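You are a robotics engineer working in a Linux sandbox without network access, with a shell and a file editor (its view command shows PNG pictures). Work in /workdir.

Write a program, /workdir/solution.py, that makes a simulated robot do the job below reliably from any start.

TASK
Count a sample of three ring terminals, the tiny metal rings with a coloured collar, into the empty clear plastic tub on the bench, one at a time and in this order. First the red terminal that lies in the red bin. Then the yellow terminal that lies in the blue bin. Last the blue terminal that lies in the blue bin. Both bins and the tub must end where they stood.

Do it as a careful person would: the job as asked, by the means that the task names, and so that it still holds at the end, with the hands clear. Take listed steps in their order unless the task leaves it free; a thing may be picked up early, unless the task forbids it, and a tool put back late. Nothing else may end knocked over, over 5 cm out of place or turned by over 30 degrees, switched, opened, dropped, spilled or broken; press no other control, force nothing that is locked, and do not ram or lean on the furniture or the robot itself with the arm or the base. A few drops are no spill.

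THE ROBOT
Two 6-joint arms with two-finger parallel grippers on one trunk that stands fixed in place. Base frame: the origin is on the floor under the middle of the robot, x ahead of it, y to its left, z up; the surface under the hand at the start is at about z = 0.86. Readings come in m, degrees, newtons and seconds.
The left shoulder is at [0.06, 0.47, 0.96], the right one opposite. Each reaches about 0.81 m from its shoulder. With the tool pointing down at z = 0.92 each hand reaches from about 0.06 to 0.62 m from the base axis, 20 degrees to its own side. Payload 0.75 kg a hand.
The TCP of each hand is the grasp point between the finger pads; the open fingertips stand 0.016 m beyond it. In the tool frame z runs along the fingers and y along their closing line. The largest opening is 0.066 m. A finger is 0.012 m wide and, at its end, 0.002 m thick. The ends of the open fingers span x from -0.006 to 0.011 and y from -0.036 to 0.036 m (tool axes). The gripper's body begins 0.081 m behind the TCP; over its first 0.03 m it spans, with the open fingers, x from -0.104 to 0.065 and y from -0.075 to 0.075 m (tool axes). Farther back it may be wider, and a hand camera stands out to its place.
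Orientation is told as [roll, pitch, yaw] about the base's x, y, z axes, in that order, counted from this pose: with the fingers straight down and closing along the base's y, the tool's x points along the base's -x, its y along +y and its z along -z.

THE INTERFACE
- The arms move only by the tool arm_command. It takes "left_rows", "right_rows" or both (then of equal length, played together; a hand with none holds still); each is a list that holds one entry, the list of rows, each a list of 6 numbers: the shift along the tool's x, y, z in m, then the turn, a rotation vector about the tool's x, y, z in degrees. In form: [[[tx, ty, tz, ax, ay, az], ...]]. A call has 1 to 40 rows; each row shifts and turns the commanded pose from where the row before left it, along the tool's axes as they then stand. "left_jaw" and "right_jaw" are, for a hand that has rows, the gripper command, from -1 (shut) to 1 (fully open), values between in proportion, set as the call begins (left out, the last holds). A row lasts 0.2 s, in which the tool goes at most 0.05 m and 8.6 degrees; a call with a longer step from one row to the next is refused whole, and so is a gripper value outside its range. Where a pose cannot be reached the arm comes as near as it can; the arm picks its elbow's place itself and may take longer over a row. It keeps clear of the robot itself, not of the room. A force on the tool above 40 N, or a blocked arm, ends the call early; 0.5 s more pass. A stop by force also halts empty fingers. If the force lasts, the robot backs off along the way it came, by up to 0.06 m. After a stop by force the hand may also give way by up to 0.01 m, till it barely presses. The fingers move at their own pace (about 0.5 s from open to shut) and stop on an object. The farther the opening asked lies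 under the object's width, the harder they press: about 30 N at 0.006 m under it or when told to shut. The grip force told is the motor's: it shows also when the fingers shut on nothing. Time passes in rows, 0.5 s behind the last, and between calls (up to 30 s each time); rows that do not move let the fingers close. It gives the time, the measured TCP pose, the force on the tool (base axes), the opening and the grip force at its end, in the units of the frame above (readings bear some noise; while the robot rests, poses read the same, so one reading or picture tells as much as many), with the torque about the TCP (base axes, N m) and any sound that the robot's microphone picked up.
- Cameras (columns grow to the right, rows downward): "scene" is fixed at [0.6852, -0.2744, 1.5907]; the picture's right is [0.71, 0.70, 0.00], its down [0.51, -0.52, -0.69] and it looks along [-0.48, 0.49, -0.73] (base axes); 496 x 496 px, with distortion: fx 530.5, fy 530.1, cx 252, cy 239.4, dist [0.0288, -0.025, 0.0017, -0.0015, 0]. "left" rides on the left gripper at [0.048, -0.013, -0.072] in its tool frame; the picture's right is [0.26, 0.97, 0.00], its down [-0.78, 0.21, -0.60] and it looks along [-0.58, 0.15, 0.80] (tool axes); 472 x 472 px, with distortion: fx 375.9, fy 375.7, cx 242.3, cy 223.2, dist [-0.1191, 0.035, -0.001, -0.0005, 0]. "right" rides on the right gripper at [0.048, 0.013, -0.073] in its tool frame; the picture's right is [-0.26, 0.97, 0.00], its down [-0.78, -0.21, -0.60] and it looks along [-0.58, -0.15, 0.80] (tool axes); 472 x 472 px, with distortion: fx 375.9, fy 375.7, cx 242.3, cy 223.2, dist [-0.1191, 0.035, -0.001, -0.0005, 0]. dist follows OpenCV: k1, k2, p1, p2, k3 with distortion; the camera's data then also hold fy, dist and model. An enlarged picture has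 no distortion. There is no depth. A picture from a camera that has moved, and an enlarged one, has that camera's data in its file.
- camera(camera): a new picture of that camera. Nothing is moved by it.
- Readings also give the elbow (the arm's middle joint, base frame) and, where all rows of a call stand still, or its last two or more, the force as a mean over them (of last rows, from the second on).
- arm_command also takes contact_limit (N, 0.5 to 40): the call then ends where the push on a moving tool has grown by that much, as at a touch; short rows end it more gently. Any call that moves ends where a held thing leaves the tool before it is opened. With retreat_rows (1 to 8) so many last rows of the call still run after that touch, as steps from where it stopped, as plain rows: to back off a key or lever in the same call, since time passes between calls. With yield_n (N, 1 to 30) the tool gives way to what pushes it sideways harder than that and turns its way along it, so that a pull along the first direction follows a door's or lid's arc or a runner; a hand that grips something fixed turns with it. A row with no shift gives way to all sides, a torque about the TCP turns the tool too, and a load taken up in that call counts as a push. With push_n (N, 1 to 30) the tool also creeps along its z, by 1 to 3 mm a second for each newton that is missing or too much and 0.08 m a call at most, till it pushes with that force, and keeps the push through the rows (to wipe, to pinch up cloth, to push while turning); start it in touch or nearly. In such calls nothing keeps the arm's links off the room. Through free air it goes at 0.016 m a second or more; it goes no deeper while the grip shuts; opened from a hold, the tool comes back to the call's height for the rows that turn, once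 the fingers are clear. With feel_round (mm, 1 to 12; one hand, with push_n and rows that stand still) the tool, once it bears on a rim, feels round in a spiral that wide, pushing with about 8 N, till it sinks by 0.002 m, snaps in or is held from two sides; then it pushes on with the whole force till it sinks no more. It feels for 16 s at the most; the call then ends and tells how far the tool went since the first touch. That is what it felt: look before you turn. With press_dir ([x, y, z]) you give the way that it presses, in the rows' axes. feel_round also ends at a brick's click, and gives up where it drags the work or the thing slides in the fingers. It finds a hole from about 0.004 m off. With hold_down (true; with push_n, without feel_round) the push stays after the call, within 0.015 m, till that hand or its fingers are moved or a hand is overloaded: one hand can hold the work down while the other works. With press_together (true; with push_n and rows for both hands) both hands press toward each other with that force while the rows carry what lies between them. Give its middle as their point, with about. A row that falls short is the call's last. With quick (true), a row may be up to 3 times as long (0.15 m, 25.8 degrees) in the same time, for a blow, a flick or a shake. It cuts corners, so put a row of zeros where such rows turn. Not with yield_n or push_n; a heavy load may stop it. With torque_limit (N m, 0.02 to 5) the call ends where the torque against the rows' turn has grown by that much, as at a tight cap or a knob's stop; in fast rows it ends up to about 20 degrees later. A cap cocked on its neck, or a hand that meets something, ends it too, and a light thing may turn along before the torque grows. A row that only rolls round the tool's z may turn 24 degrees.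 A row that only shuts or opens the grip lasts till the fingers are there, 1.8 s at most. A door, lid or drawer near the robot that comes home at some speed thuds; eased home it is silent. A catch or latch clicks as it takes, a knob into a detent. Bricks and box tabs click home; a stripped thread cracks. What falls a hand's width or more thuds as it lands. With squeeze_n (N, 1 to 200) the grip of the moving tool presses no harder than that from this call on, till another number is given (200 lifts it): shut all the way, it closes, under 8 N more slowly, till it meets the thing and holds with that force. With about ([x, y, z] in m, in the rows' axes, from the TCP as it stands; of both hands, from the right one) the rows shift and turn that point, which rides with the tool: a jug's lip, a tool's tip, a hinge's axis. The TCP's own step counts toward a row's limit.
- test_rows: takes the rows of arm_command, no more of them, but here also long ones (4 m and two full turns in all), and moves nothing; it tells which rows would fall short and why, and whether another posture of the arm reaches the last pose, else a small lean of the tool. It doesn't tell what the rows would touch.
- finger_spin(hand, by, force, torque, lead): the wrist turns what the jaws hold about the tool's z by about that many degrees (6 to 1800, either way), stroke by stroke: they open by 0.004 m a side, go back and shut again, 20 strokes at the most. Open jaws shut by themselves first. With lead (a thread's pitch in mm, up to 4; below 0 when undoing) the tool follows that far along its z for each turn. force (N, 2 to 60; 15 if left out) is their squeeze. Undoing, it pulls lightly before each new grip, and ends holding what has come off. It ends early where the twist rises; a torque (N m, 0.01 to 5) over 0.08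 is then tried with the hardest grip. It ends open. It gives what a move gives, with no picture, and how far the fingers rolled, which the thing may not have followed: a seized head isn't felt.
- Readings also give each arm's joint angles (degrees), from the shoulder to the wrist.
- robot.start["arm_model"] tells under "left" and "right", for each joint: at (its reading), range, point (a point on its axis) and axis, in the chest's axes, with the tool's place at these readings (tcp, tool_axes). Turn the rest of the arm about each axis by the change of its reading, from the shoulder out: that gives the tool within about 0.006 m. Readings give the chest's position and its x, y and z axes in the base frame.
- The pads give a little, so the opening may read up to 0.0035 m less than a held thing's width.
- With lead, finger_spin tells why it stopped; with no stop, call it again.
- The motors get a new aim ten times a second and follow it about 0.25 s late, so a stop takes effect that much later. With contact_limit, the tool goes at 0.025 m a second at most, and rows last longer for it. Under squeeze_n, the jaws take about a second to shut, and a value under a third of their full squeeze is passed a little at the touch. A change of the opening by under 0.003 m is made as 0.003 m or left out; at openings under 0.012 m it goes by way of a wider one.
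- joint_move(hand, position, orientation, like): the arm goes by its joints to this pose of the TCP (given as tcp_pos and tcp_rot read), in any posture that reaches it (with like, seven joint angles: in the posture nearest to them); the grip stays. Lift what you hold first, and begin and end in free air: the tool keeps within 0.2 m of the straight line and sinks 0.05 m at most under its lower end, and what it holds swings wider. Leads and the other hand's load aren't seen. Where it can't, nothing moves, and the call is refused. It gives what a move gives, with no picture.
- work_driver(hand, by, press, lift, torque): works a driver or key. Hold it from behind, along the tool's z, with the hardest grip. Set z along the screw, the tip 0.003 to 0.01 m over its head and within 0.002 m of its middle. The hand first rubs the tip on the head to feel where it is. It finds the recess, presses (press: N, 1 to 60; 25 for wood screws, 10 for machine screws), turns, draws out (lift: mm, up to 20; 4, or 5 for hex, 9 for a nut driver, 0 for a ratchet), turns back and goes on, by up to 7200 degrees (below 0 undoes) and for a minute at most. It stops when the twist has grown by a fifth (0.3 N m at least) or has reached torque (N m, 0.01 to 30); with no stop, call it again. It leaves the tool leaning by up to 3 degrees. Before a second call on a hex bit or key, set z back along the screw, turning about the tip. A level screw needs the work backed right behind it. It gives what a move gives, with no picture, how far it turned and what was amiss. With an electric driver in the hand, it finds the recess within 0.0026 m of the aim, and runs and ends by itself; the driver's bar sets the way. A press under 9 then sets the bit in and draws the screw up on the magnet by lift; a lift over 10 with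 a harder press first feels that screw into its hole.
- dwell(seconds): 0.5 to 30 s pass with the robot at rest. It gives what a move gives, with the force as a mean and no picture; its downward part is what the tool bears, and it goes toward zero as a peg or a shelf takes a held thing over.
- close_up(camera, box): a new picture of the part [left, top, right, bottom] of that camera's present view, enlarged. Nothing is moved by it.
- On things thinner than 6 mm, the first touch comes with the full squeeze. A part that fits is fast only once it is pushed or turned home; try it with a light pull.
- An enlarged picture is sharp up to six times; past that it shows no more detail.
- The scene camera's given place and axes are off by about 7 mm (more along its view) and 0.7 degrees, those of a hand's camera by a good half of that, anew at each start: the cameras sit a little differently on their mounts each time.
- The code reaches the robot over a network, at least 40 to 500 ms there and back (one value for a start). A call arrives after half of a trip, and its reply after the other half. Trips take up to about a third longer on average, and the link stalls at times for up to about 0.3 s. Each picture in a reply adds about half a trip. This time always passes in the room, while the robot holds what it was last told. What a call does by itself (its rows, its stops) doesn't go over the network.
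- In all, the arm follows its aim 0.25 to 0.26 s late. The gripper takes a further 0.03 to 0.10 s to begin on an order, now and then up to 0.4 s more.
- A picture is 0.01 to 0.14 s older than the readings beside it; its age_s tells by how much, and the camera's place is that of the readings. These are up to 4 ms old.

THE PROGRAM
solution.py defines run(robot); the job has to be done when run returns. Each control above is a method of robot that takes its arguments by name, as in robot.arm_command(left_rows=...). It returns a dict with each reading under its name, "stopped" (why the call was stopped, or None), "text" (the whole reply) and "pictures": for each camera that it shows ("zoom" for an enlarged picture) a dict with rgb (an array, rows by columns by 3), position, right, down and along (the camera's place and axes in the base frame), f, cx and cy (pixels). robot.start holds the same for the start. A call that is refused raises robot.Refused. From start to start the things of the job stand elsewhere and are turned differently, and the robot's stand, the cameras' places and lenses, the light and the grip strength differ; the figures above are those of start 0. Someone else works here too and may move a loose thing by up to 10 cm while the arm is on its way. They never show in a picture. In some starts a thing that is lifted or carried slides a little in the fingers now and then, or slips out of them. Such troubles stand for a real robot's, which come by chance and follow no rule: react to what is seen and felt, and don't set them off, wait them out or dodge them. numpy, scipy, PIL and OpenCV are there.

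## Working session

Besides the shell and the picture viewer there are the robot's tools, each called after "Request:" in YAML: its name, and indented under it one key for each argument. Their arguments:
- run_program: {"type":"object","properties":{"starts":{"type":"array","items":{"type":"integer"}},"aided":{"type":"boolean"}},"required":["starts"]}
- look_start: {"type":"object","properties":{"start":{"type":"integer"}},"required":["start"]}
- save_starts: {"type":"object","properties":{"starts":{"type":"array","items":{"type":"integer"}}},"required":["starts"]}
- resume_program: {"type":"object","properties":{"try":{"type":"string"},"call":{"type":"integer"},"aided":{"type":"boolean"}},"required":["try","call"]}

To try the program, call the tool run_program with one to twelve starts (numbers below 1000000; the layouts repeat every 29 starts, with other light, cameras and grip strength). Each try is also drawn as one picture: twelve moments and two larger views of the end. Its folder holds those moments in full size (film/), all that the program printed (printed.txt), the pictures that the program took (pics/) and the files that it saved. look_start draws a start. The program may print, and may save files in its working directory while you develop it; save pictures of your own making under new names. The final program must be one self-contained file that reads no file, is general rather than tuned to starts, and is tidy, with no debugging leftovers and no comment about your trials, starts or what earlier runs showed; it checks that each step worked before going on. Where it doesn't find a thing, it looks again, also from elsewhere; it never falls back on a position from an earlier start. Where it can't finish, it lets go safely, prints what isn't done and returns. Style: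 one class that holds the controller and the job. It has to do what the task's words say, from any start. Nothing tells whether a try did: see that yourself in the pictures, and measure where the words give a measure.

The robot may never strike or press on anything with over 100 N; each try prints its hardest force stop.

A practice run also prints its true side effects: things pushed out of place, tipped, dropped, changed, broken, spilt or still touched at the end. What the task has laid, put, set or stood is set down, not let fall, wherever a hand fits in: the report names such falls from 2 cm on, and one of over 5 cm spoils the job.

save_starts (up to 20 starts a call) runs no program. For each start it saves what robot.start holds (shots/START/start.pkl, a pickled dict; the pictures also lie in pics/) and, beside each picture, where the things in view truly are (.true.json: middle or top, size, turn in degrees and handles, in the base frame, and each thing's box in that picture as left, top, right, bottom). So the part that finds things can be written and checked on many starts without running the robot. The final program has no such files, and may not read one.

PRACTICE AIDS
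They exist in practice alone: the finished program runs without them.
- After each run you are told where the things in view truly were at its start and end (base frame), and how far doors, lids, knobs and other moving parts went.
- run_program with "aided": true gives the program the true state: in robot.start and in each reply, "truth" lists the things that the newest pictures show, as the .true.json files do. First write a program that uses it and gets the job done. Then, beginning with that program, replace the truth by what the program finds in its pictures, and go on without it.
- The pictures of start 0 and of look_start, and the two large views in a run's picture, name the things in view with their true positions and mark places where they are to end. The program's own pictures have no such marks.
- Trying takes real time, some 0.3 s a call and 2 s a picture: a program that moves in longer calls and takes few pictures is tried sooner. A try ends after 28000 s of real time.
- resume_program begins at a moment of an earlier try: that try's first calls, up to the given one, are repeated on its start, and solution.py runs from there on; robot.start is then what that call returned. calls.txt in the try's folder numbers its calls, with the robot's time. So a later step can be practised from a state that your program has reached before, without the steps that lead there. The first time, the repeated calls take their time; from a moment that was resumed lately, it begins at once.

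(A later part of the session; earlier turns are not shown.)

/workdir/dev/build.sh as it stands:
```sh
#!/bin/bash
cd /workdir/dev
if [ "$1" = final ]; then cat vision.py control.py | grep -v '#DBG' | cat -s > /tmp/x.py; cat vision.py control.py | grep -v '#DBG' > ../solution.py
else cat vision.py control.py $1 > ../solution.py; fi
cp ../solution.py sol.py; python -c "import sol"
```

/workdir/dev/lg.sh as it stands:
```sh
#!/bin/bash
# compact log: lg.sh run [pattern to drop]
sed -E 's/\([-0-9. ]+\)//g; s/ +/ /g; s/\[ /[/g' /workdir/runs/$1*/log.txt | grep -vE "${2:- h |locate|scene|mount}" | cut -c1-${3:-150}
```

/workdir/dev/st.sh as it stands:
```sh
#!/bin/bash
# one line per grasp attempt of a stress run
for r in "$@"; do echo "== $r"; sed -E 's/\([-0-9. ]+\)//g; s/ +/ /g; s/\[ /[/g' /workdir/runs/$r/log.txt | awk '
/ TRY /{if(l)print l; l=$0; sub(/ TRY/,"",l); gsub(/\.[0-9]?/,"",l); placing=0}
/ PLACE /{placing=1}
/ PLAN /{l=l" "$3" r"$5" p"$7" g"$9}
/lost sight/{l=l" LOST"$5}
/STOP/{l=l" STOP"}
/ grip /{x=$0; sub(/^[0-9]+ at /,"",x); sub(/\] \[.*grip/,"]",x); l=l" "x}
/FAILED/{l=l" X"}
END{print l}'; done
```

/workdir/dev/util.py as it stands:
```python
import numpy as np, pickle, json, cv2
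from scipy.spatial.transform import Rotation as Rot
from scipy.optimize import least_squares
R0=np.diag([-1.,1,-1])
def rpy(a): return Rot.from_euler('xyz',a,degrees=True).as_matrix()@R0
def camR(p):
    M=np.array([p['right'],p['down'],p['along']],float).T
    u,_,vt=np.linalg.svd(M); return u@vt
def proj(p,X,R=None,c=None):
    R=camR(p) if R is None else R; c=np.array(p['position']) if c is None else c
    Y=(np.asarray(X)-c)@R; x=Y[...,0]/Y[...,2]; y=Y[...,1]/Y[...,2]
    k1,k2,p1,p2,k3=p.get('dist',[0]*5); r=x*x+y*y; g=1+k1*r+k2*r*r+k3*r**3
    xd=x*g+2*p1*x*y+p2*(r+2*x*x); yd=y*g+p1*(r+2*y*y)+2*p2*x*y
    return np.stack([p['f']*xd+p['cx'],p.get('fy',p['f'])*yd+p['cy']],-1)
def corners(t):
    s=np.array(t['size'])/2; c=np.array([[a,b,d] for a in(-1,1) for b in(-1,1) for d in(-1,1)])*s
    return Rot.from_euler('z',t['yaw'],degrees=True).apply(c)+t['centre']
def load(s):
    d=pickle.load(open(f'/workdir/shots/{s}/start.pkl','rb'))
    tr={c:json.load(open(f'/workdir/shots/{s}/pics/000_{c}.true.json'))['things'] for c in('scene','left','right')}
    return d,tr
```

Request:
run_program:
  starts: [0,2,6,13,16,18]
  aided: true

```text
start 0: the program ran to its end; ended at 962 s after 545 calls; force stops 0; side effects: none; picture: runs/034_start0/film.png
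truly, at the start (base frame, m): ring terminal middle [0.37, 0.32, 0.867], turned -90.0 degrees; weighing tub middle [0.303, 0.108, 0.89], turned -7.0 degrees; ring terminal middle [0.37, -0.14, 0.867], turned -90.0 degrees; ring terminal middle [0.37, -0.1, 0.867], turned -90.0 degrees; blue COUNT bin middle [0.37, -0.12, 0.905], turned -90.0 degrees; red REJECTS bin middle [0.37, 0.32, 0.905], turned -90.0 degrees; sleeved busbar middle [0.535, -0.135, 0.869], turned -92.0 degrees; press lever middle [0.618, 0.394, 1.14], turned to -0.0 degrees (shut 0.0, open 70.0); sleeved busbar middle [0.587, -0.135, 0.869], turned -92.0 degrees; test splice middle [0.527, 0.4, 0.868], turned -89.0 degrees; sleeved busbar middle [0.639, -0.135, 0.869], turned -87.0 degrees; sponge middle [0.56, -0.31, 0.876]
truly, at the end (base frame, m): ring terminal middle [0.37, 0.32, 0.867], turned -90.0 degrees; weighing tub middle [0.303, 0.108, 0.89], turned -7.0 degrees; ring terminal middle [0.329, -0.089, 0.867], turned 90.0 degrees; ring terminal middle [0.371, -0.118, 0.867], turned -90.0 degrees; blue COUNT bin middle [0.371, -0.139, 0.905], turned -90.0 degrees; sleeved busbar middle [0.535, -0.135, 0.869], turned -92.0 degrees; red REJECTS bin middle [0.37, 0.32, 0.905], turned -90.0 degrees; sleeved busbar middle [0.639, -0.135, 0.869], turned -87.0 degrees; test splice middle [0.527, 0.55, 0.868], turned -94.0 degrees; test splice middle [0.527, 0.4, 0.868], turned -89.0 degrees; oven switch middle [0.729, -0.012, 0.902], turned to -25.0 degrees (shut -25.0, open 25.0); oven temperature dial middle [0.725, 0.015, 0.96], turned to 0.0 degrees (shut 0.0, open 240.0)
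truly, parts that move: press lever turns from 0 (shut) to 70 (open) degrees: -0 at the start, -0 to -0 on the way, -0 at the end; oven temperature dial turns from 0 (shut) to 240 (open) degrees: 0 at the start, 0 to 0 on the way, 0 at the end; press ram slides from 0 (shut) to 38 (open) mm: -0 at the start, -0 to -0 on the way, -0 at the end; oven switch turns from -25 (shut) to 25 (open) degrees: -25 at the start, -25 to -25 on the way, -25 at the end; printer switch turns from -25 (shut) to 25 (open) degrees: -25 at the start, -25 to -25 on the way, -25 at the end; print button slides from 0 (shut) to 3 (open) mm: -0 at the start, -0 to -0 on the way, -0 at the end; oven tray slides from 0 (shut) to 165 (open) mm: 0 at the start, 0 to 0 on the way, 0 at the end; counter reset button slides from 0 (shut) to 3 (open) mm: -0 at the start, -0 to -0 on the way, -0 at the end
yellow attempts(bin shift):  1(2) 1(2) 1(1) 2(3) 1(0) 2(4) 1(1) 1(1) 1(2)

start 2: the program ran to its end; ended at 849 s after 499 calls; force stops 0; side effects: none; picture: runs/034_start2/film.png
truly, at the start (base frame, m): ring terminal middle [0.37, 0.27, 0.867], turned -90.0 degrees; weighing tub middle [0.331, 0.0, 0.89], turned -90.0 degrees; ring terminal middle [0.37, -0.19, 0.867], turned -90.0 degrees; ring terminal middle [0.37, -0.15, 0.867], turned -90.0 degrees; blue COUNT bin middle [0.37, -0.17, 0.905], turned -90.0 degrees; red REJECTS bin middle [0.37, 0.27, 0.905], turned -90.0 degrees; sleeved busbar middle [0.535, -0.185, 0.869], turned -92.0 degrees; sleeved busbar middle [0.587, -0.185, 0.869], turned -92.0 degrees; press lever middle [0.618, 0.344, 1.14], turned to -0.0 degrees (shut 0.0, open 70.0); test splice middle [0.527, 0.35, 0.868], turned -89.0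 degrees; press ram middle [0.615, 0.38, 1.015], slid to -0.0 (shut 0.0, open 0.038); sleeved busbar middle [0.639, -0.185, 0.869], turned -87.0 degrees; sponge middle [0.56, -0.36, 0.876]
truly, at the end (base frame, m): ring terminal middle [0.313, 0.207, 0.867], turned -6.0 degrees; weighing tub middle [0.331, 0.0, 0.89], turned -90.0 degrees; ring terminal middle [0.37, -0.19, 0.867], turned -90.0 degrees; ring terminal middle [0.37, -0.15, 0.867], turned -90.0 degrees; red REJECTS bin middle [0.363, 0.251, 0.905], turned -91.0 degrees; test splice middle [0.527, 0.35, 0.868], turned -89.0 degrees; test splice middle [0.527, 0.5, 0.868], turned -94.0 degrees; blue COUNT bin middle [0.37, -0.17, 0.905], turned -90.0 degrees; digital scale tare button middle [0.564, -0.605, 0.879], slid to -0.0 (shut 0.0, open 0.002); sponge middle [0.56, -0.36, 0.876]; rubber stamp middle [0.57, -0.72, 0.899], turned -85.0 degrees; sleeved busbar middle [0.535, -0.185, 0.869], turned -92.0 degrees
truly, parts that move: press lever turns from 0 (shut) to 70 (open) degrees: -0 at the start, -0 to -0 on the way, -0 at the end; press ram slides from 0 (shut) to 38 (open) mm: -0 at the start, -0 to -0 on the way, -0 at the end; counter reset button slides from 0 (shut) to 3 (open) mm: -0 at the start, -0 to -0 on the way, -0 at the end; oven tray slides from 0 (shut) to 165 (open) mm: 0 at the start, 0 to 0 on the way, 0 at the end; oven temperature dial turns from 0 (shut) to 240 (open) degrees: 0 at the start, 0 to 0 on the way, 0 at the end; oven switch turns from -25 (shut) to 25 (open) degrees: -25 at the start, -25 to -25 on the way, -25 at the end; digital scale tare button slides from 0 (shut) to 2 (open) mm: -0 at the start, -0 to -0 on the way, -0 at the end
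red attempts(bin shift):  1(1) 1(1) 1(1) 1(2) 2(9) 1(1) 1(4) 2(1) 1(2)

start 6: the program ran to its end; ended at 1079 s after 564 calls; force stops 0; side effects: red bin is still touched; picture: runs/034_start6/film.png
truly, at the start (base frame, m): ring terminal middle [0.421, 0.22, 0.867], turned -90.0 degrees; weighing tub middle [0.397, 0.039, 0.89], turned 18.0 degrees; ring terminal middle [0.42, -0.24, 0.867], turned -90.0 degrees; ring terminal middle [0.42, -0.2, 0.867], turned -90.0 degrees; blue COUNT bin middle [0.42, -0.22, 0.905], turned -90.0 degrees; red REJECTS bin middle [0.42, 0.22, 0.905], turned -90.0 degrees; sleeved busbar middle [0.585, -0.235, 0.869], turned -92.0 degrees; sleeved busbar middle [0.637, -0.235, 0.869], turned -92.0 degrees
truly, at the end (base frame, m): ring terminal middle [0.299, 0.288, 0.868], turned -6.0 degrees; weighing tub middle [0.397, 0.039, 0.89], turned 18.0 degrees; ring terminal middle [0.42, -0.24, 0.867], turned -90.0 degrees; ring terminal middle [0.42, -0.2, 0.867], turned -90.0 degrees; red REJECTS bin middle [0.38, 0.239, 0.906], turned -91.0 degrees; blue COUNT bin middle [0.42, -0.22, 0.905], turned -90.0 degrees; sponge middle [0.61, -0.41, 0.876]; digital scale tare button middle [0.614, -0.655, 0.879], slid to -0.0 (shut 0.0, open 0.002)
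truly, parts that move: press ram slides from 0 (shut) to 38 (open) mm: -0 at the start, -0 to -0 on the way, -0 at the end; press lever turns from 0 (shut) to 70 (open) degrees: -0 at the start, -0 to -0 on the way, -0 at the end; counter reset button slides from 0 (shut) to 3 (open) mm: -0 at the start, -0 to -0 on the way, -0 at the end; oven tray slides from 0 (shut) to 165 (open) mm: 0 at the start, 0 to 0 on the way, 0 at the end; oven temperature dial turns from 0 (shut) to 240 (open) degrees: 0 at the start, 0 to 0 on the way, 0 at the end; oven switch turns from -25 (shut) to 25 (open) degrees: -25 at the start, -25 to -25 on the way, -25 at the end; printer switch turns from -25 (shut) to 25 (open) degrees: -25 at the start, -25 to -25 on the way, -25 at the end; digital scale tare button slides from 0 (shut) to 2 (open) mm: -0 at the start, -0 to -0 on the way, -0 at the end
red attempts(bin shift):  2(5) 1(3) 1(1) 1(2) 1(3) stuck

start 13: the program ran to its end; ended at 816 s after 588 calls; force stops 0; side effects: none; picture: runs/034_start13/film.png
truly, at the start (base frame, m): ring terminal middle [0.371, 0.32, 0.867], turned -90.0 degrees; weighing tub middle [0.306, 0.085, 0.89], turned -52.0 degrees; ring terminal middle [0.37, -0.14, 0.867], turned -90.0 degrees; ring terminal middle [0.37, -0.1, 0.867], turned -90.0 degrees; blue COUNT bin middle [0.37, -0.12, 0.905], turned -90.0 degrees; red REJECTS bin middle [0.37, 0.32, 0.905], turned -90.0 degrees; sleeved busbar middle [0.535, -0.135, 0.869], turned -92.0 degrees; press lever middle [0.618, 0.394, 1.14], turned to -0.0 degrees (shut 0.0, open 70.0); sleeved busbar middle [0.587, -0.135, 0.869], turned -92.0 degrees; test splice middle [0.527, 0.4, 0.868], turned -89.0 degrees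; press ram middle [0.615, 0.43, 1.015], slid to -0.0 (shut 0.0, open 0.038); sponge middle [0.56, -0.31, 0.876]; sleeved busbar middle [0.639, -0.135, 0.869], turned -87.0 degrees
truly, at the end (base frame, m): ring terminal middle [0.371, 0.32, 0.867], turned -90.0 degrees; weighing tub middle [0.306, 0.085, 0.89], turned -52.0 degrees; ring terminal middle [0.291, -0.191, 0.867], turned 89.0 degrees; ring terminal middle [0.359, -0.108, 0.867], turned -90.0 degrees; blue COUNT bin middle [0.356, -0.13, 0.905], turned -90.0 degrees; sleeved busbar middle [0.535, -0.135, 0.869], turned -92.0 degrees; sponge middle [0.56, -0.31, 0.876]; sleeved busbar middle [0.587, -0.135, 0.869], turned -92.0 degrees; red REJECTS bin middle [0.37, 0.32, 0.905], turned -90.0 degrees; sleeved busbar middle [0.639, -0.135, 0.869], turned -87.0 degrees; test splice middle [0.527, 0.4, 0.868], turned -89.0 degrees
truly, parts that move: press lever turns from 0 (shut) to 70 (open) degrees: -0 at the start, -0 to -0 on the way, -0 at the end; press ram slides from 0 (shut) to 38 (open) mm: -0 at the start, -0 to -0 on the way, -0 at the end; digital scale tare button slides from 0 (shut) to 2 (open) mm: -0 at the start, -0 to -0 on the way, -0 at the end; oven temperature dial turns from 0 (shut) to 240 (open) degrees: 0 at the start, 0 to 0 on the way, 0 at the end; oven switch turns from -25 (shut) to 25 (open) degrees: -25 at the start, -25 to -25 on the way, -25 at the end; printer switch turns from -25 (shut) to 25 (open) degrees: -25 at the start, -25 to -25 on the way, -25 at the end; print button slides from 0 (shut) to 3 (open) mm: -0 at the start, -0 to -0 on the way, -0 at the end; oven tray slides from 0 (shut) to 165 (open) mm: 0 at the start, 0 to 0 on the way, 0 at the end
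yellow attempts(bin shift):  1(3) 2(3) 1(2) 1(5) 2(8) 1(4) 1(4) 1(4) 2(5)

start 16: the program ran to its end; ended at 736 s after 503 calls; force stops 0; side effects: none; picture: runs/034_start16/film.png
truly, at the start (base frame, m): ring terminal middle [0.42, 0.27, 0.867], turned -90.0 degrees; weighing tub middle [0.372, 0.068, 0.89], turned 174.0 degrees; ring terminal middle [0.42, -0.19, 0.867], turned -90.0 degrees; ring terminal middle [0.42, -0.15, 0.867], turned -90.0 degrees; red REJECTS bin middle [0.42, 0.27, 0.905], turned -90.0 degrees; blue COUNT bin middle [0.42, -0.17, 0.905], turned -90.0 degrees; press lever middle [0.668, 0.344, 1.14], turned to -0.0 degrees (shut 0.0, open 70.0); test splice middle [0.577, 0.35, 0.868], turned -89.0 degrees; sleeved busbar middle [0.585, -0.185, 0.869], turned -92.0 degrees; press ram middle [0.665, 0.38, 1.015], slid to -0.0 (shut 0.0, open 0.038); sleeved busbar middle [0.637, -0.185, 0.869], turned -92.0 degrees
truly, at the end (base frame, m): ring terminal middle [0.449, 0.316, 0.867], turned -86.0 degrees; weighing tub middle [0.372, 0.068, 0.89], turned 174.0 degrees; ring terminal middle [0.42, -0.19, 0.867], turned -90.0 degrees; ring terminal middle [0.42, -0.15, 0.867], turned -90.0 degrees; red REJECTS bin middle [0.421, 0.259, 0.905], turned -87.0 degrees; test splice middle [0.577, 0.35, 0.868], turned -89.0 degrees; test splice middle [0.577, 0.5, 0.868], turned -94.0 degrees; blue COUNT bin middle [0.42, -0.17, 0.905], turned -90.0 degrees; digital scale tare button middle [0.614, -0.605, 0.879], slid to -0.0 (shut 0.0, open 0.002); oven tray middle [0.82, 0.127, 0.925], slid to 0.0 (shut 0.0, open 0.165); sponge middle [0.61, -0.36, 0.876]
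truly, parts that move: press lever turns from 0 (shut) to 70 (open) degrees: -0 at the start, -0 to -0 on the way, -0 at the end; press ram slides from 0 (shut) to 38 (open) mm: -0 at the start, -0 to -0 on the way, -0 at the end; counter reset button slides from 0 (shut) to 3 (open) mm: -0 at the start, -0 to -0 on the way, -0 at the end; oven tray slides from 0 (shut) to 165 (open) mm: 0 at the start, 0 to 0 on the way, 0 at the end; oven temperature dial turns from 0 (shut) to 240 (open) degrees: 0 at the start, 0 to 0 on the way, 0 at the end; oven switch turns from -25 (shut) to 25 (open) degrees: -25 at the start, -25 to -25 on the way, -25 at the end; digital scale tare button slides from 0 (shut) to 2 (open) mm: -0 at the start, -0 to -0 on the way, -0 at the end
red attempts(bin shift):  1(1) 1(5) 1(2) 1(1) 1(2) 1(4) 1(5) 1(0) 1(1)

start 18: the program ran to its end; ended at 821 s after 576 calls; force stops 0; side effects: none; picture: runs/034_start18/film.png
truly, at the start (base frame, m): ring terminal middle [0.42, 0.27, 0.867], turned -90.0 degrees; weighing tub middle [0.36, 0.028, 0.89], turned -107.0 degrees; ring terminal middle [0.42, -0.19, 0.867], turned -90.0 degrees; ring terminal middle [0.42, -0.15, 0.867], turned -90.0 degrees; blue COUNT bin middle [0.42, -0.17, 0.905], turned -90.0 degrees; red REJECTS bin middle [0.42, 0.27, 0.905], turned -90.0 degrees; sleeved busbar middle [0.585, -0.185, 0.869], turned -92.0 degrees; sleeved busbar middle [0.637, -0.185, 0.869], turned -92.0 degrees; sponge middle [0.61, -0.36, 0.876]
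truly, at the end (base frame, m): ring terminal middle [0.42, 0.27, 0.867], turned -90.0 degrees; weighing tub middle [0.36, 0.028, 0.89], turned -107.0 degrees; ring terminal middle [0.381, -0.225, 0.867], turned -7.0 degrees; ring terminal middle [0.424, -0.161, 0.867], turned -91.0 degrees; blue COUNT bin middle [0.424, -0.183, 0.905], turned -92.0 degrees; sleeved busbar middle [0.585, -0.185, 0.869], turned -92.0 degrees; sleeved busbar middle [0.637, -0.185, 0.869], turned -92.0 degrees; sponge middle [0.61, -0.36, 0.876]; sleeved busbar middle [0.689, -0.185, 0.869], turned -87.0 degrees; red REJECTS bin middle [0.42, 0.27, 0.905], turned -90.0 degrees; test splice middle [0.577, 0.35, 0.868], turned -89.0 degrees; oven switch middle [0.779, -0.062, 0.902], turned to -25.0 degrees (shut -25.0, open 25.0); oven temperature dial middle [0.775, -0.035, 0.96], turned to 0.0 degrees (shut 0.0, open 240.0)
truly, parts that move: press ram slides from 0 (shut) to 38 (open) mm: -0 at the start, -0 to -0 on the way, -0 at the end; oven temperature dial turns from 0 (shut) to 240 (open) degrees: 0 at the start, 0 to 0 on the way, 0 at the end; oven switch turns from -25 (shut) to 25 (open) degrees: -25 at the start, -25 to -25 on the way, -25 at the end; printer switch turns from -25 (shut) to 25 (open) degrees: -25 at the start, -25 to -25 on the way, -25 at the end; print button slides from 0 (shut) to 3 (open) mm: -0 at the start, -0 to -0 on the way, -0 at the end; oven tray slides from 0 (shut) to 165 (open) mm: 0 at the start, 0 to 0 on the way, 0 at the end; counter reset button slides from 0 (shut) to 3 (open) mm: -0 at the start, -0 to -0 on the way, -0 at the end
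yellow attempts(bin shift):  1(0) 4(4) 1(3) 1(5) 1(4) 2(1) 1(6) 1(2) 1(5)
```

```bash
cd /workdir/runs; ../dev/st.sh $(ls -d 034_*)
```

```text
== 034_start0
38 0 0 [-8 -20] -0 r0 bin [0 0] A18 r0 p0 g12 [1. 0.1 -0.4] 6.1 STOP
123 1 0 [-71 -44] 16 r0 bin [0 0] A13 r11 p24 g6 [2.2 2.8 -1.7] 6.1
231 2 0 [65 52] -60 r0 bin [0 0] A13 r24 p17 g5 [3.1 5.1 -0.3] 6.1
324 3 0 [71 35] 90 r0 bin [0 0] L22 r5 p20 g1 [4.6 3.8 -0.1] 0.6 X
385 3 1 [67 33] 84 r0 bin [0 0] L22 r6 p20 g4 [3. 2.9 -0.5] 15.4
491 4 0 [-78 50] -97 r0 bin [0 0] A13 r20 p32 g2 [-1. 0.8 -3.4] 5.8
588 5 0 [48 22] 95 r0 bin [0 0] L27 r2 p9 g10 [-0.3 -0.4 2.5] 18.2 X
644 5 1 [44 20] 81 r0 bin [0 -2] A13 r7 p6 g10 [0.6 0.6 -6.6] 6.1
729 6 0 [-72 -4] 17 r138 bin [0 0] A18 r0 p6 g3 [-1. -0.2 1.3] 6.1
807 7 0 [58 -52] 46 r138 bin [0 0] A13 r25 p9 g3 [0.3 0.2 0.8] 6.1
889 8 0 [60 -42] -95 r-138 bin [0 0] A13 r13 p27 g5 [0.7 -0.1 -1.2] 6.1
== 034_start13
32 0 0 [-9 -19] -0 r0 bin [0 0] A18 r0 p0 g12 [0.1 0.1 0.1] 6.1
87 1 0 [44 49] 2 r0 bin [0 0] L22 r4 p18 g5 [2.8 5.5 6. ] 0.0 X
137 1 1 [45 52] 18 r0 bin [2 1] A13 r4 p39 g4 [3.5 2.8 1.2] 6.1
210 2 0 [53 -49 ] -5 r138 bin [0 0] A13 r15 p18 g5 [2.4 -0.1 0.6] 6.2
272 3 0 [-59 28] -72 r0 bin [0 0] A18 r4 p21 g4 [1.1 2.7 0.1] 6.1
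348 4 0 [45 -57] 2 r0 bin [0 0] L27 r4 p21 g1 [3.5 1.7 2.2] 20.6 X
406 4 1 [45 -52] -11 r138 bin [-1 -6] A13 r16 p24 g4 [0.8 0.1 0.8] 6.2
479 5 0 [-61 -42] -58 r138 bin [0 0] A13 r12 p13 g4 [1.5 2.9 -1.5] 6.1
550 6 0 [-53 44] -82 r0 bin [0 0] A18 r7 p17 g9 [-0.7 0.7 1.4] 6.2
615 7 0 [-50 54] -31 r138 bin [0 0] A13 r5 p33 g4 [0.3 2.6 2.7] 6.2
705 8 0 [-81 -14] 66 r0 bin [0 0] A13 r23 p7 g0 [0.2 1.9 -6. ] 2.3 X
758 8 1 [-79 -13] 75 r138 bin [0 0] A13 r20 p7 g-2 [1. 2.5 2.6] 6.2
== 034_start16
26 0 0 [-7 -0] 2 r0 bin [0 0] A18 r0 p0 g12 [-0.8 0.8 -3. ] 6.3
101 1 0 [-81 -23] -81 r0 bin [0 0] L27 r4 p18 g-4 [0.4 -0.9 -4.3] 15.5 STOP STOP STOP STOP STOP STOP STOP STOP STOP STOP STOP STOP STOP STOP STOP STOP STOP STOP
200 2 0 [9 32] -11 r0 bin [0 0] A13 r7 p10 g10 [0.3 0.3 -1.1] 6.3
257 3 0 [54 46] -13 r0 bin [0 0] A13 r15 p19 g8 [1.5 0.1 5. ] 5.9
315 4 0 [-70 -28] -41 r0 bin [0 0] A13 r9 p12 g4 [0.2 -0.2 -0.7] 5.9
429 5 0 [-6 -53] -139 r0 bin [0 0] A13 r11 p31 g4 [0.5 -1.8 -1.3] 5.9
501 6 0 [-52 -43] 37 r0 bin [0 0] A18 r1 p33 g7 [-0.4 -0.8 1. ] 5.9 STOP STOP STOP STOP STOP STOP STOP STOP STOP STOP STOP STOP STOP STOP STOP STOP
603 7 0 [74 39 ] -123 r0 bin [0 0] A18 r4 p36 g-2 [1.1 0.3 3.3] 5.9
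677 8 0 [65 -52] 72 r0 bin [0 0] A13 r18 p19 g4 [5.4 -3.7 0.1] 5.9
== 034_start18
32 0 0 [-8 -20] -0 r0 bin [0 0] A18 r0 p0 g12 [0.1 -0.7 -0.1] 6.0
87 1 0 [54 44] -6 r0 bin [0 0] A13 r11 p24 g6 [5. 3.5 2.8] 0.0 X
133 1 1 [53 48] -2 r0 bin [-3 -3] A13 r14 p19 g5 LOST20.0 X
178 1 2 [55 48] -2 r0 bin [-3 -3] A13 r16 p21 g7 LOST20.0 X
210 1 3 [55 49] -2 r0 bin [-3 -3] A13 r16 p21 g6 [5. 4.2 0.3] 6.5
292 2 0 [-53 38] 73 r0 bin [0 0] A18 r6 p13 g10 [0.3 1.2 0.6] 6.0
360 3 0 [-17 -59] 80 r0 bin [0 0] A18 r1 p33 g4 [2.1 -0. 0.5] 6.0
444 4 0 [47 -42] -11 r0 bin [0 0] A13 r13 p20 g8 [1.8 0.3 0.9] 6.0
510 5 0 [-61 -49 ] -15 r0 bin [0 0] L22 r6 p32 g4 [2. 0.2 1. ] 19.5 X
571 5 1 [-62 -49] -15 r0 bin [1 0] A13 r15 p18 g4 [2.6 1.6 2.9] 6.0
642 6 0 [39 45] 0 r0 bin [0 0] L27 r3 p12 g7 [2.2 2.6 2. ] 15.6
706 7 0 [-62 -53] -23 r0 bin [0 0] L22 r4 p39 g2 [2.3 1.1 0. ] 15.6 STOP
769 8 0 [46 -20] 24 r0 bin [0 0] A18 r3 p12 g9 [2.4 -0.6 -1.1] 6.0
== 034_start2
39 0 0 [-7 -0] 3 r0 bin [0 0] A18 r0 p0 g12 [0.1 0.8 -1.3] 6.2
115 1 0 [39 -60] -4 r0 bin [0 0] L27 r5 p20 g-2 [2. -1.1 -0.2] 15.6
184 2 0 [-55 -34] -60 r0 bin [0 0] A13 r7 p5 g7 [0.5 -1. 0.4] 6.0
252 3 0 [51 40] -15 r0 bin [0 0] A13 r10 p21 g8 [3. -1. -1.6] 6.0
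320 4 0 [-80 33] -11 r0 bin [0 0] A18 r5 p20 g2 [0.8 0.4 1.7] 5.0 STOP X
379 4 1 [-81 31] -0 r0 bin [-5 2] A18 r4 p17 g1 [0.5 0.1 -3. ] 6.0
451 5 0 [-61 -52] -28 r0 bin [0 0] L22 r3 p33 g2 [-0.1 -0.7 3.6] 15.6
563 6 0 [44 -57] -6 r0 bin [0 0] L27 r6 p20 g2 [3.5 -2.2 0.8] 15.8
635 7 0 [-73 34 ] 72 r0 bin [0 0] L22 r7 p23 g2 [0.6 -2.2 -2.6] 14.0 X
690 7 1 [-73 35] 73 r0 bin [0 1] L22 r9 p28 g3 [1.2 -0.7 1.2] 15.6
784 8 0 [-79 -48] -21 r138 bin [0 0] A13 r19 p18 g4 [-0.1 -0.8 -0.8] 6.0 STOP
== 034_start6
26 0 0 [-7 -0 ] 3 r0 bin [0 0] A18 r0 p0 g12 LOST55.0 X
51 0 1 [48 24 ] -24 r0 bin [0 0] A18 r3 p8 g11 [0.9 0.6 0. ] 6.2
115 1 0 [-60 34] 6 r0 bin [0 0] A13 r8 p9 g10 [0.9 -0.7 -0.7] 6.2
182 2 0 [-73 -44] 3 r0 bin [0 0] A13 r10 p21 g5 [0. -0.9 -0.2] 6.2
248 3 0 [57 -43] 8 r0 bin [0 0] A13 r10 p19 g4 [6.8 -3.7 0.4] 6.2
317 4 0 [-75 -36] -22 r0 bin [0 0] A13 r6 p20 g4 [-0.7 -0.8 -1.9] 6.2
396 5 0 [-76 43] 83 r0 bin [0 0] A13 r18 p30 g3 [3.8 -1.2 -0.5] 0.0 X STOP
485 5 1 [-83 42] 71 r0 bin [2 3] L22 r7 p26 g-7 [1.7 -2.3 -2.3] 0.0 X
544 5 2 [-81 42] 77 r0 bin [-7 4] L22 r2 p21 g-8 [-0.5 -0.4 0.4] 0.0 X
604 5 3 [-82 40] 72 r0 bin [-18 11] A13 r23 p7 g-3 [0.9 -1. -3.8] 0.0 X
694 5 4 [-83 58] -94 r0 bin [-23 13] A13 r18 p33 g-3 [0.9 -2.8 -0.6] 0.0 X STOP
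787 5 5 [-59 64] -177 r-138 bin [-28 10] A13 r19 p26 g-5 [1.2 -0.6 -1.9] 0.0 X
1048 5 6 [-83 -0] 96 r0 bin [-23 12] L27 r0 p18 g-6 [1.6 -1.2 9.7] 0.0 X
```

```bash
cd /workdir/dev; ./lg.sh 034_start16 'xxx' 110 | sed -n '/^101 TRY/,/^200 TRY/p' | head -40; grep -h STOP ../runs/034_start{0,2,6,18}/log.txt | sed -E 's/\([-0-9. ]+\)//g; s/ +/ /g; s/\[ /[/g' | cut -c1-170
```

```text
101 TRY 1 0 [-81.1 -23.3] -81.5 r0 bin [0. 0.]
101 PLAN L27 roll 4 pitch 18 gap -4
101 grasp [-84.8 -23.5 6.5] 85.0 [2.9 -4.7 17.4] gap -3.6 open 27.0 score -30.0
124 h 108.1 shift [-3.2 7.7 0. ] -2.4 r 0.0 q 43 48
126 h 50.0 shift [-1.1 0.8 4. ] 2.8 r 0.0 q 52 48
129 h 21.0 shift [-0.4 -1. 3.6] 0.1 r 0.0 q 59 31
138 at [0.4 -0.9 -4.3] [0.6 -0.7 -0.5]140 grip 15.5
146 PLACE [62.2 30.3] 34.8 gap 3.7
152 STOP [10.3 -8.9 2.5] [432.7 260.5 991.8] t: 151.8 left_tcp_pos: [0.4251, 0.2586, 1.0062] left_tcp_rot: [-2
153 STOP [6.7 -7.2 2. ] [432.6 260.6 991.7] t: 152.6 left_tcp_pos: [0.425, 0.2587, 1.0061] left_tcp_rot: [-26.
154 STOP [6.3 -6.2 0.8] [432.6 260.6 991.8] t: 153.5 left_tcp_pos: [0.425, 0.2587, 1.0062] left_tcp_rot: [-26.
154 STOP [3.1 -4.8 0. ] [433. 261.4 992.1] t: 154.3 left_tcp_pos: [0.4254, 0.2595, 1.0065] left_tcp_rot: [-26.
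155 STOP [4.9 -6.7 1.5] [434.1 261.6 992.4] t: 155.1 left_tcp_pos: [0.4265, 0.2597, 1.0068] left_tcp_rot: [-26
156 STOP [2. -3.2 0.2] [435.9 262.5 992.2] t: 156.0 left_tcp_pos: [0.4282, 0.2606, 1.0066] left_tcp_rot: [-26.
157 STOP [3.8 -5.2 3.3] [437.3 263.4 992.1] t: 156.8 left_tcp_pos: [0.4296, 0.2616, 1.0064] left_tcp_rot: [-26
158 STOP [2.5 -4.2 2.8] [438.4 263.8 992.3] t: 157.6 left_tcp_pos: [0.4307, 0.262, 1.0066] left_tcp_rot: [-26.
158 STOP [0.1 -1.4 3.2] [441.2 264.9 992.1] t: 158.5 left_tcp_pos: [0.4334, 0.2632, 1.0064] left_tcp_rot: [-26
159 STOP [1.4 -1.8 6.5] [443.5 266.2 991.4] t: 159.3 left_tcp_pos: [0.4357, 0.2645, 1.0057] left_tcp_rot: [-26
160 STOP [1.4 -3.5 6.8] [445.3 267.2 987.7] t: 160.1 left_tcp_pos: [0.4375, 0.2655, 1.002] left_tcp_rot: [-26.
161 STOP [2.3 -3. 6.3] [447.2 268.4 985.6] t: 160.9 left_tcp_pos: [0.4394, 0.2667, 0.9999] left_tcp_rot: [-26.
162 STOP [1.5 -2.3 5.8] [450. 270.1 980.9] t: 161.8 left_tcp_pos: [0.4421, 0.2685, 0.9952] left_tcp_rot: [-26.
163 STOP [1.3 -2.3 5.9] [452.9 271.6 976. ] t: 162.6 left_tcp_pos: [0.4451, 0.27, 0.9903] left_tcp_rot: [-26.5
163 STOP [1.6 -3.3 5.8] [455. 272.4 972.1] t: 163.4 left_tcp_pos: [0.4472, 0.2708, 0.9864] left_tcp_rot: [-26.
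164 STOP [-2.9 0.9 3.4] [456.2 274.9 966.4] t: 164.3 left_tcp_pos: [0.4485, 0.2731, 0.9808] left_tcp_rot: [-26
178 STOP [1.7 -2.6 6.9] [465.3 281.3 939.2] t: 177.5 left_tcp_pos: [0.4577, 0.2798, 0.9536] left_tcp_rot: [-25
185 STOP [-0.3 -0.8 5.4] [465.3 282.4 923.6] t: 185.4 left_tcp_pos: [0.4578, 0.2809, 0.9381] left_tcp_rot: [-2
190 at [-22.4 -8.5 46.4] [-9.3 -3.8 4. ]
200 locate red bin l [412.3 272.2 859.2] moved [-13.1 5.6 1.6] drift 1.3 twist [-1.2 0.2 -7.1] s 27 44
200 scan l [425.4 266.6] red [422. 304. 863.] -12 r0 q51
200 TRY 2 0 [9.6 32.4] -11.0 r0 bin [0. 0.]
103 STOP [-6. -5.9 -0.8] [303.5 -168.9 874.7] stopped in row 1 (right hand): the held thing left the tool; the commanded pose is now the 
364 STOP [0.2 -1.2 0.8] [287. 297. 869.2] stopped in row 1 (left hand): the held thing left the tool; the commanded pose is now the 
839 STOP [-1.4 1.1 0.4] [315.3 189.8 884. ] stopped in row 1 (left hand): the held thing left the tool; the commanded pose is now the 
451 STOP [-20.8 18.4 -8.3] [394.7 219.9 992.7] t: 451.0 left_tcp_pos: [0.4001, 0.2165, 1.0078] left_tcp_rot: [17.7, -28.2, 97.5] left_force: [-20.8, 18.4, -8.3] left_torq
746 STOP [-18.4 17.5 -7.1] [368.5 213.4 991.2] t: 746.2 left_tcp_pos: [0.3746, 0.2095, 1.0059] left_tcp_rot: [21.8, -29.0, 92.7] left_force: [-18.4, 17.5, -7.1] left_torq
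762 STOP [-5.2 -7.7 -1.2] [446.4 -203.3 932.4] stopped in row 1 (right hand): the held thing left the tool; the commanded pose is now the 
```

```bash
cd /workdir/dev; python - <<'EOF'
from util import load
d,tr=load(16)
import numpy as np
for j in d['arm_model']['left']['joints'] if 'joints' in d['arm_model']['left'] else [d['arm_model']['left']]: print(j)
print([k for k in d['arm_model']['left']])
EOF
awk '$2>=149 && $2<=154' ../runs/034_start16/calls.txt
cat > p17.py <<'EOF'

def run(robot):
    print(robot.start["text"][:1500])
    r = robot.arm_command(left_rows=[[[0, 0, 0.001, 0, 0, 0]]])
    print(r["text"][-700:])
EOF
./build.sh p17.py
```

```text
{'at': [50.15, 8.36, 0.0, 70.47, -0.02, 101.89, 50.03], 'range': [[-175.0, 175.0], [-104.0, 70.0], [0.0, 0.0], [2.0, 178.0], [-175.0, 175.0], [-105.0, 126.0], [-175.0, 175.0]], 'point': [[0.06, 0.47, -0.048], [0.06, 0.47, 0.0], [0.06, 0.47, 0.0], [0.1257, 0.3913, 0.2882], [0.2514, 0.2406, 0.3269], [0.3143, 0.1653, 0.3462], [0.3135, 0.1663, 0.2415]], 'axis': [[0.0, 0.0, -1.0], [0.7678, 0.6407, 0.0], [0.0, 0.0, 0.0], [0.7678, 0.6407, 0.0], [-0.6286, 0.7532, -0.1937], [0.7677, 0.6408, 0.0004], [0.0078, -0.01, 0.9999]], 'slides': [False, False, False, False, False, False, False], 'tcp': [0.3128, 0.1673, 0.1465], 'tool_axes': [[-1.0, 0.0012, 0.007], [0.0013, 1.0, 0.0099], [-0.007, 0.0099, -0.9999]]}
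['at', 'range', 'point', 'axis', 'slides', 'tcp', 'tool_axes']
89 151.8 s arm_command
90 152.6 s arm_command
91 153.5 s arm_command
```

Request:
resume_program:
  try: "runs/034_start16"
  call: 89
  aided: true

```text
start 16: the program ran to its end; ended at 153 s after 1 calls; force stops 0; side effects: terminal is still touched; picture: runs/035_start16/film.png
truly, at the start (base frame, m): ring terminal middle [0.42, 0.27, 0.867], turned -90.0 degrees; weighing tub middle [0.372, 0.068, 0.89], turned 174.0 degrees; ring terminal middle [0.42, -0.19, 0.867], turned -90.0 degrees; ring terminal middle [0.42, -0.15, 0.867], turned -90.0 degrees; red REJECTS bin middle [0.42, 0.27, 0.905], turned -90.0 degrees; blue COUNT bin middle [0.42, -0.17, 0.905], turned -90.0 degrees; press lever middle [0.668, 0.344, 1.14], turned to -0.0 degrees (shut 0.0, open 70.0); test splice middle [0.577, 0.35, 0.868], turned -89.0 degrees; sleeved busbar middle [0.585, -0.185, 0.869], turned -92.0 degrees; press ram middle [0.665, 0.38, 1.015], slid to -0.0 (shut 0.0, open 0.038); sleeved busbar middle [0.637, -0.185, 0.869], turned -92.0 degrees
truly, at the end (base frame, m): ring terminal middle [0.435, 0.264, 0.997], turned -50.0 degrees; weighing tub middle [0.372, 0.068, 0.89], turned 174.0 degrees; ring terminal middle [0.42, -0.19, 0.867], turned -90.0 degrees; ring terminal middle [0.42, -0.15, 0.867], turned -90.0 degrees; red REJECTS bin middle [0.414, 0.271, 0.905], turned -89.0 degrees; test splice middle [0.577, 0.35, 0.868], turned -89.0 degrees; press ram middle [0.665, 0.38, 1.015], slid to -0.0 (shut 0.0, open 0.038); press lever middle [0.668, 0.344, 1.14], turned to -0.0 degrees (shut 0.0, open 70.0); test splice middle [0.577, 0.5, 0.868], turned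 -94.0 degrees; blue COUNT bin middle [0.42, -0.17, 0.905], turned -90.0 degrees; oven tray middle [0.82, 0.127, 0.925], slid to 0.0 (shut 0.0, open 0.165); digital scale tare button middle [0.614, -0.605, 0.879], slid to -0.0 (shut 0.0, open 0.002); sponge middle [0.61, -0.36, 0.876]
truly, parts that move: press lever turns from 0 (shut) to 70 (open) degrees: -0 at the start, -0 to -0 on the way, -0 at the end; press ram slides from 0 (shut) to 38 (open) mm: -0 at the start, -0 to -0 on the way, -0 at the end; oven tray slides from 0 (shut) to 165 (open) mm: 0 at the start, 0 to 0 on the way, 0 at the end; digital scale tare button slides from 0 (shut) to 2 (open) mm: -0 at the start, -0 to -0 on the way, -0 at the end
t: 151.8
left_tcp_pos: [0.4252, 0.2588, 1.0064]
left_tcp_rot: [-26.7, -1.7, 127.4]
left_force: [10.5, -9.1, 3.4]
left_torque: [0.12, 0.3, 0.15]
left_gripper_width: 0.0155
left_finger_force: 7.2
left_joint angles: [42.3, 9.4, 0.0, 92.4, -27.4, 76.3, 175.3]
left_elbow: [0.1399, 0.3971, 1.2461]
left hand out of reach, approached as far as the arm can: row 22 (row 22: joint 6 at its end (1 is at the shoulder); short by 0.002 m and 5.0 degrees)
right_tcp_pos: [0.252, -0.5071, 1.0857]
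right_tcp_rot: [-1.1, -3.1, 0.1]
right_force: [-0.3, -0.8, 0.3]
right_torque: [-0.02, 0.0, -0.01]
right_gripper_width: 0.0659
right_finger_force: 0.0
right_joint angles: [-10.4, -32.9, 0.0, 115.0, -0.6, 94.7, -10.5]
right_elbow: [-0.051, -0.4501, 1.244]
left joints allow a turn about the tool's z of: [350.0, 0.0]
chest position: [-0.0002, -0.0001, 0.9601]
chest axes: [[1.0, 0.0, 0.0], [0.0, 1.0, 0.0], [0.0, 0.0, 1.0]]
_tcp_rot: [-26.7, -1.7, 127.4]
left_force: [8.6, -9.2, 3.6]
left_torque: [0.17, 0.35, 0.2]
left_gripper_width: 0.0155
left_finger_force: 7.3
left_joint angles: [42.3, 9.4, 0.0, 92.4, -27.4, 76.3, 175.3]
left_elbow: [0.1399, 0.3971, 1.2461]
right_tcp_pos: [0.252, -0.5071, 1.0857]
right_tcp_rot: [-1.1, -3.1, 0.1]
right_force: [0.4, 0.0, -0.3]
right_torque: [0.0, -0.02, -0.04]
right_gripper_width: 0.0659
right_finger_force: 0.0
right_joint angles: [-10.4, -32.9, 0.0, 115.0, -0.6, 94.7, -10.5]
right_elbow: [-0.051, -0.4501, 1.244]
left joints allow a turn about the tool's z of: [350.0, 0.0]
chest position: [-0.0002, -0.0001, 0.9601]
chest axes: [[1.0, 0.0, 0.0], [0.0, 1.0, 0.0], [0.0, 0.0, 1.0]]
```

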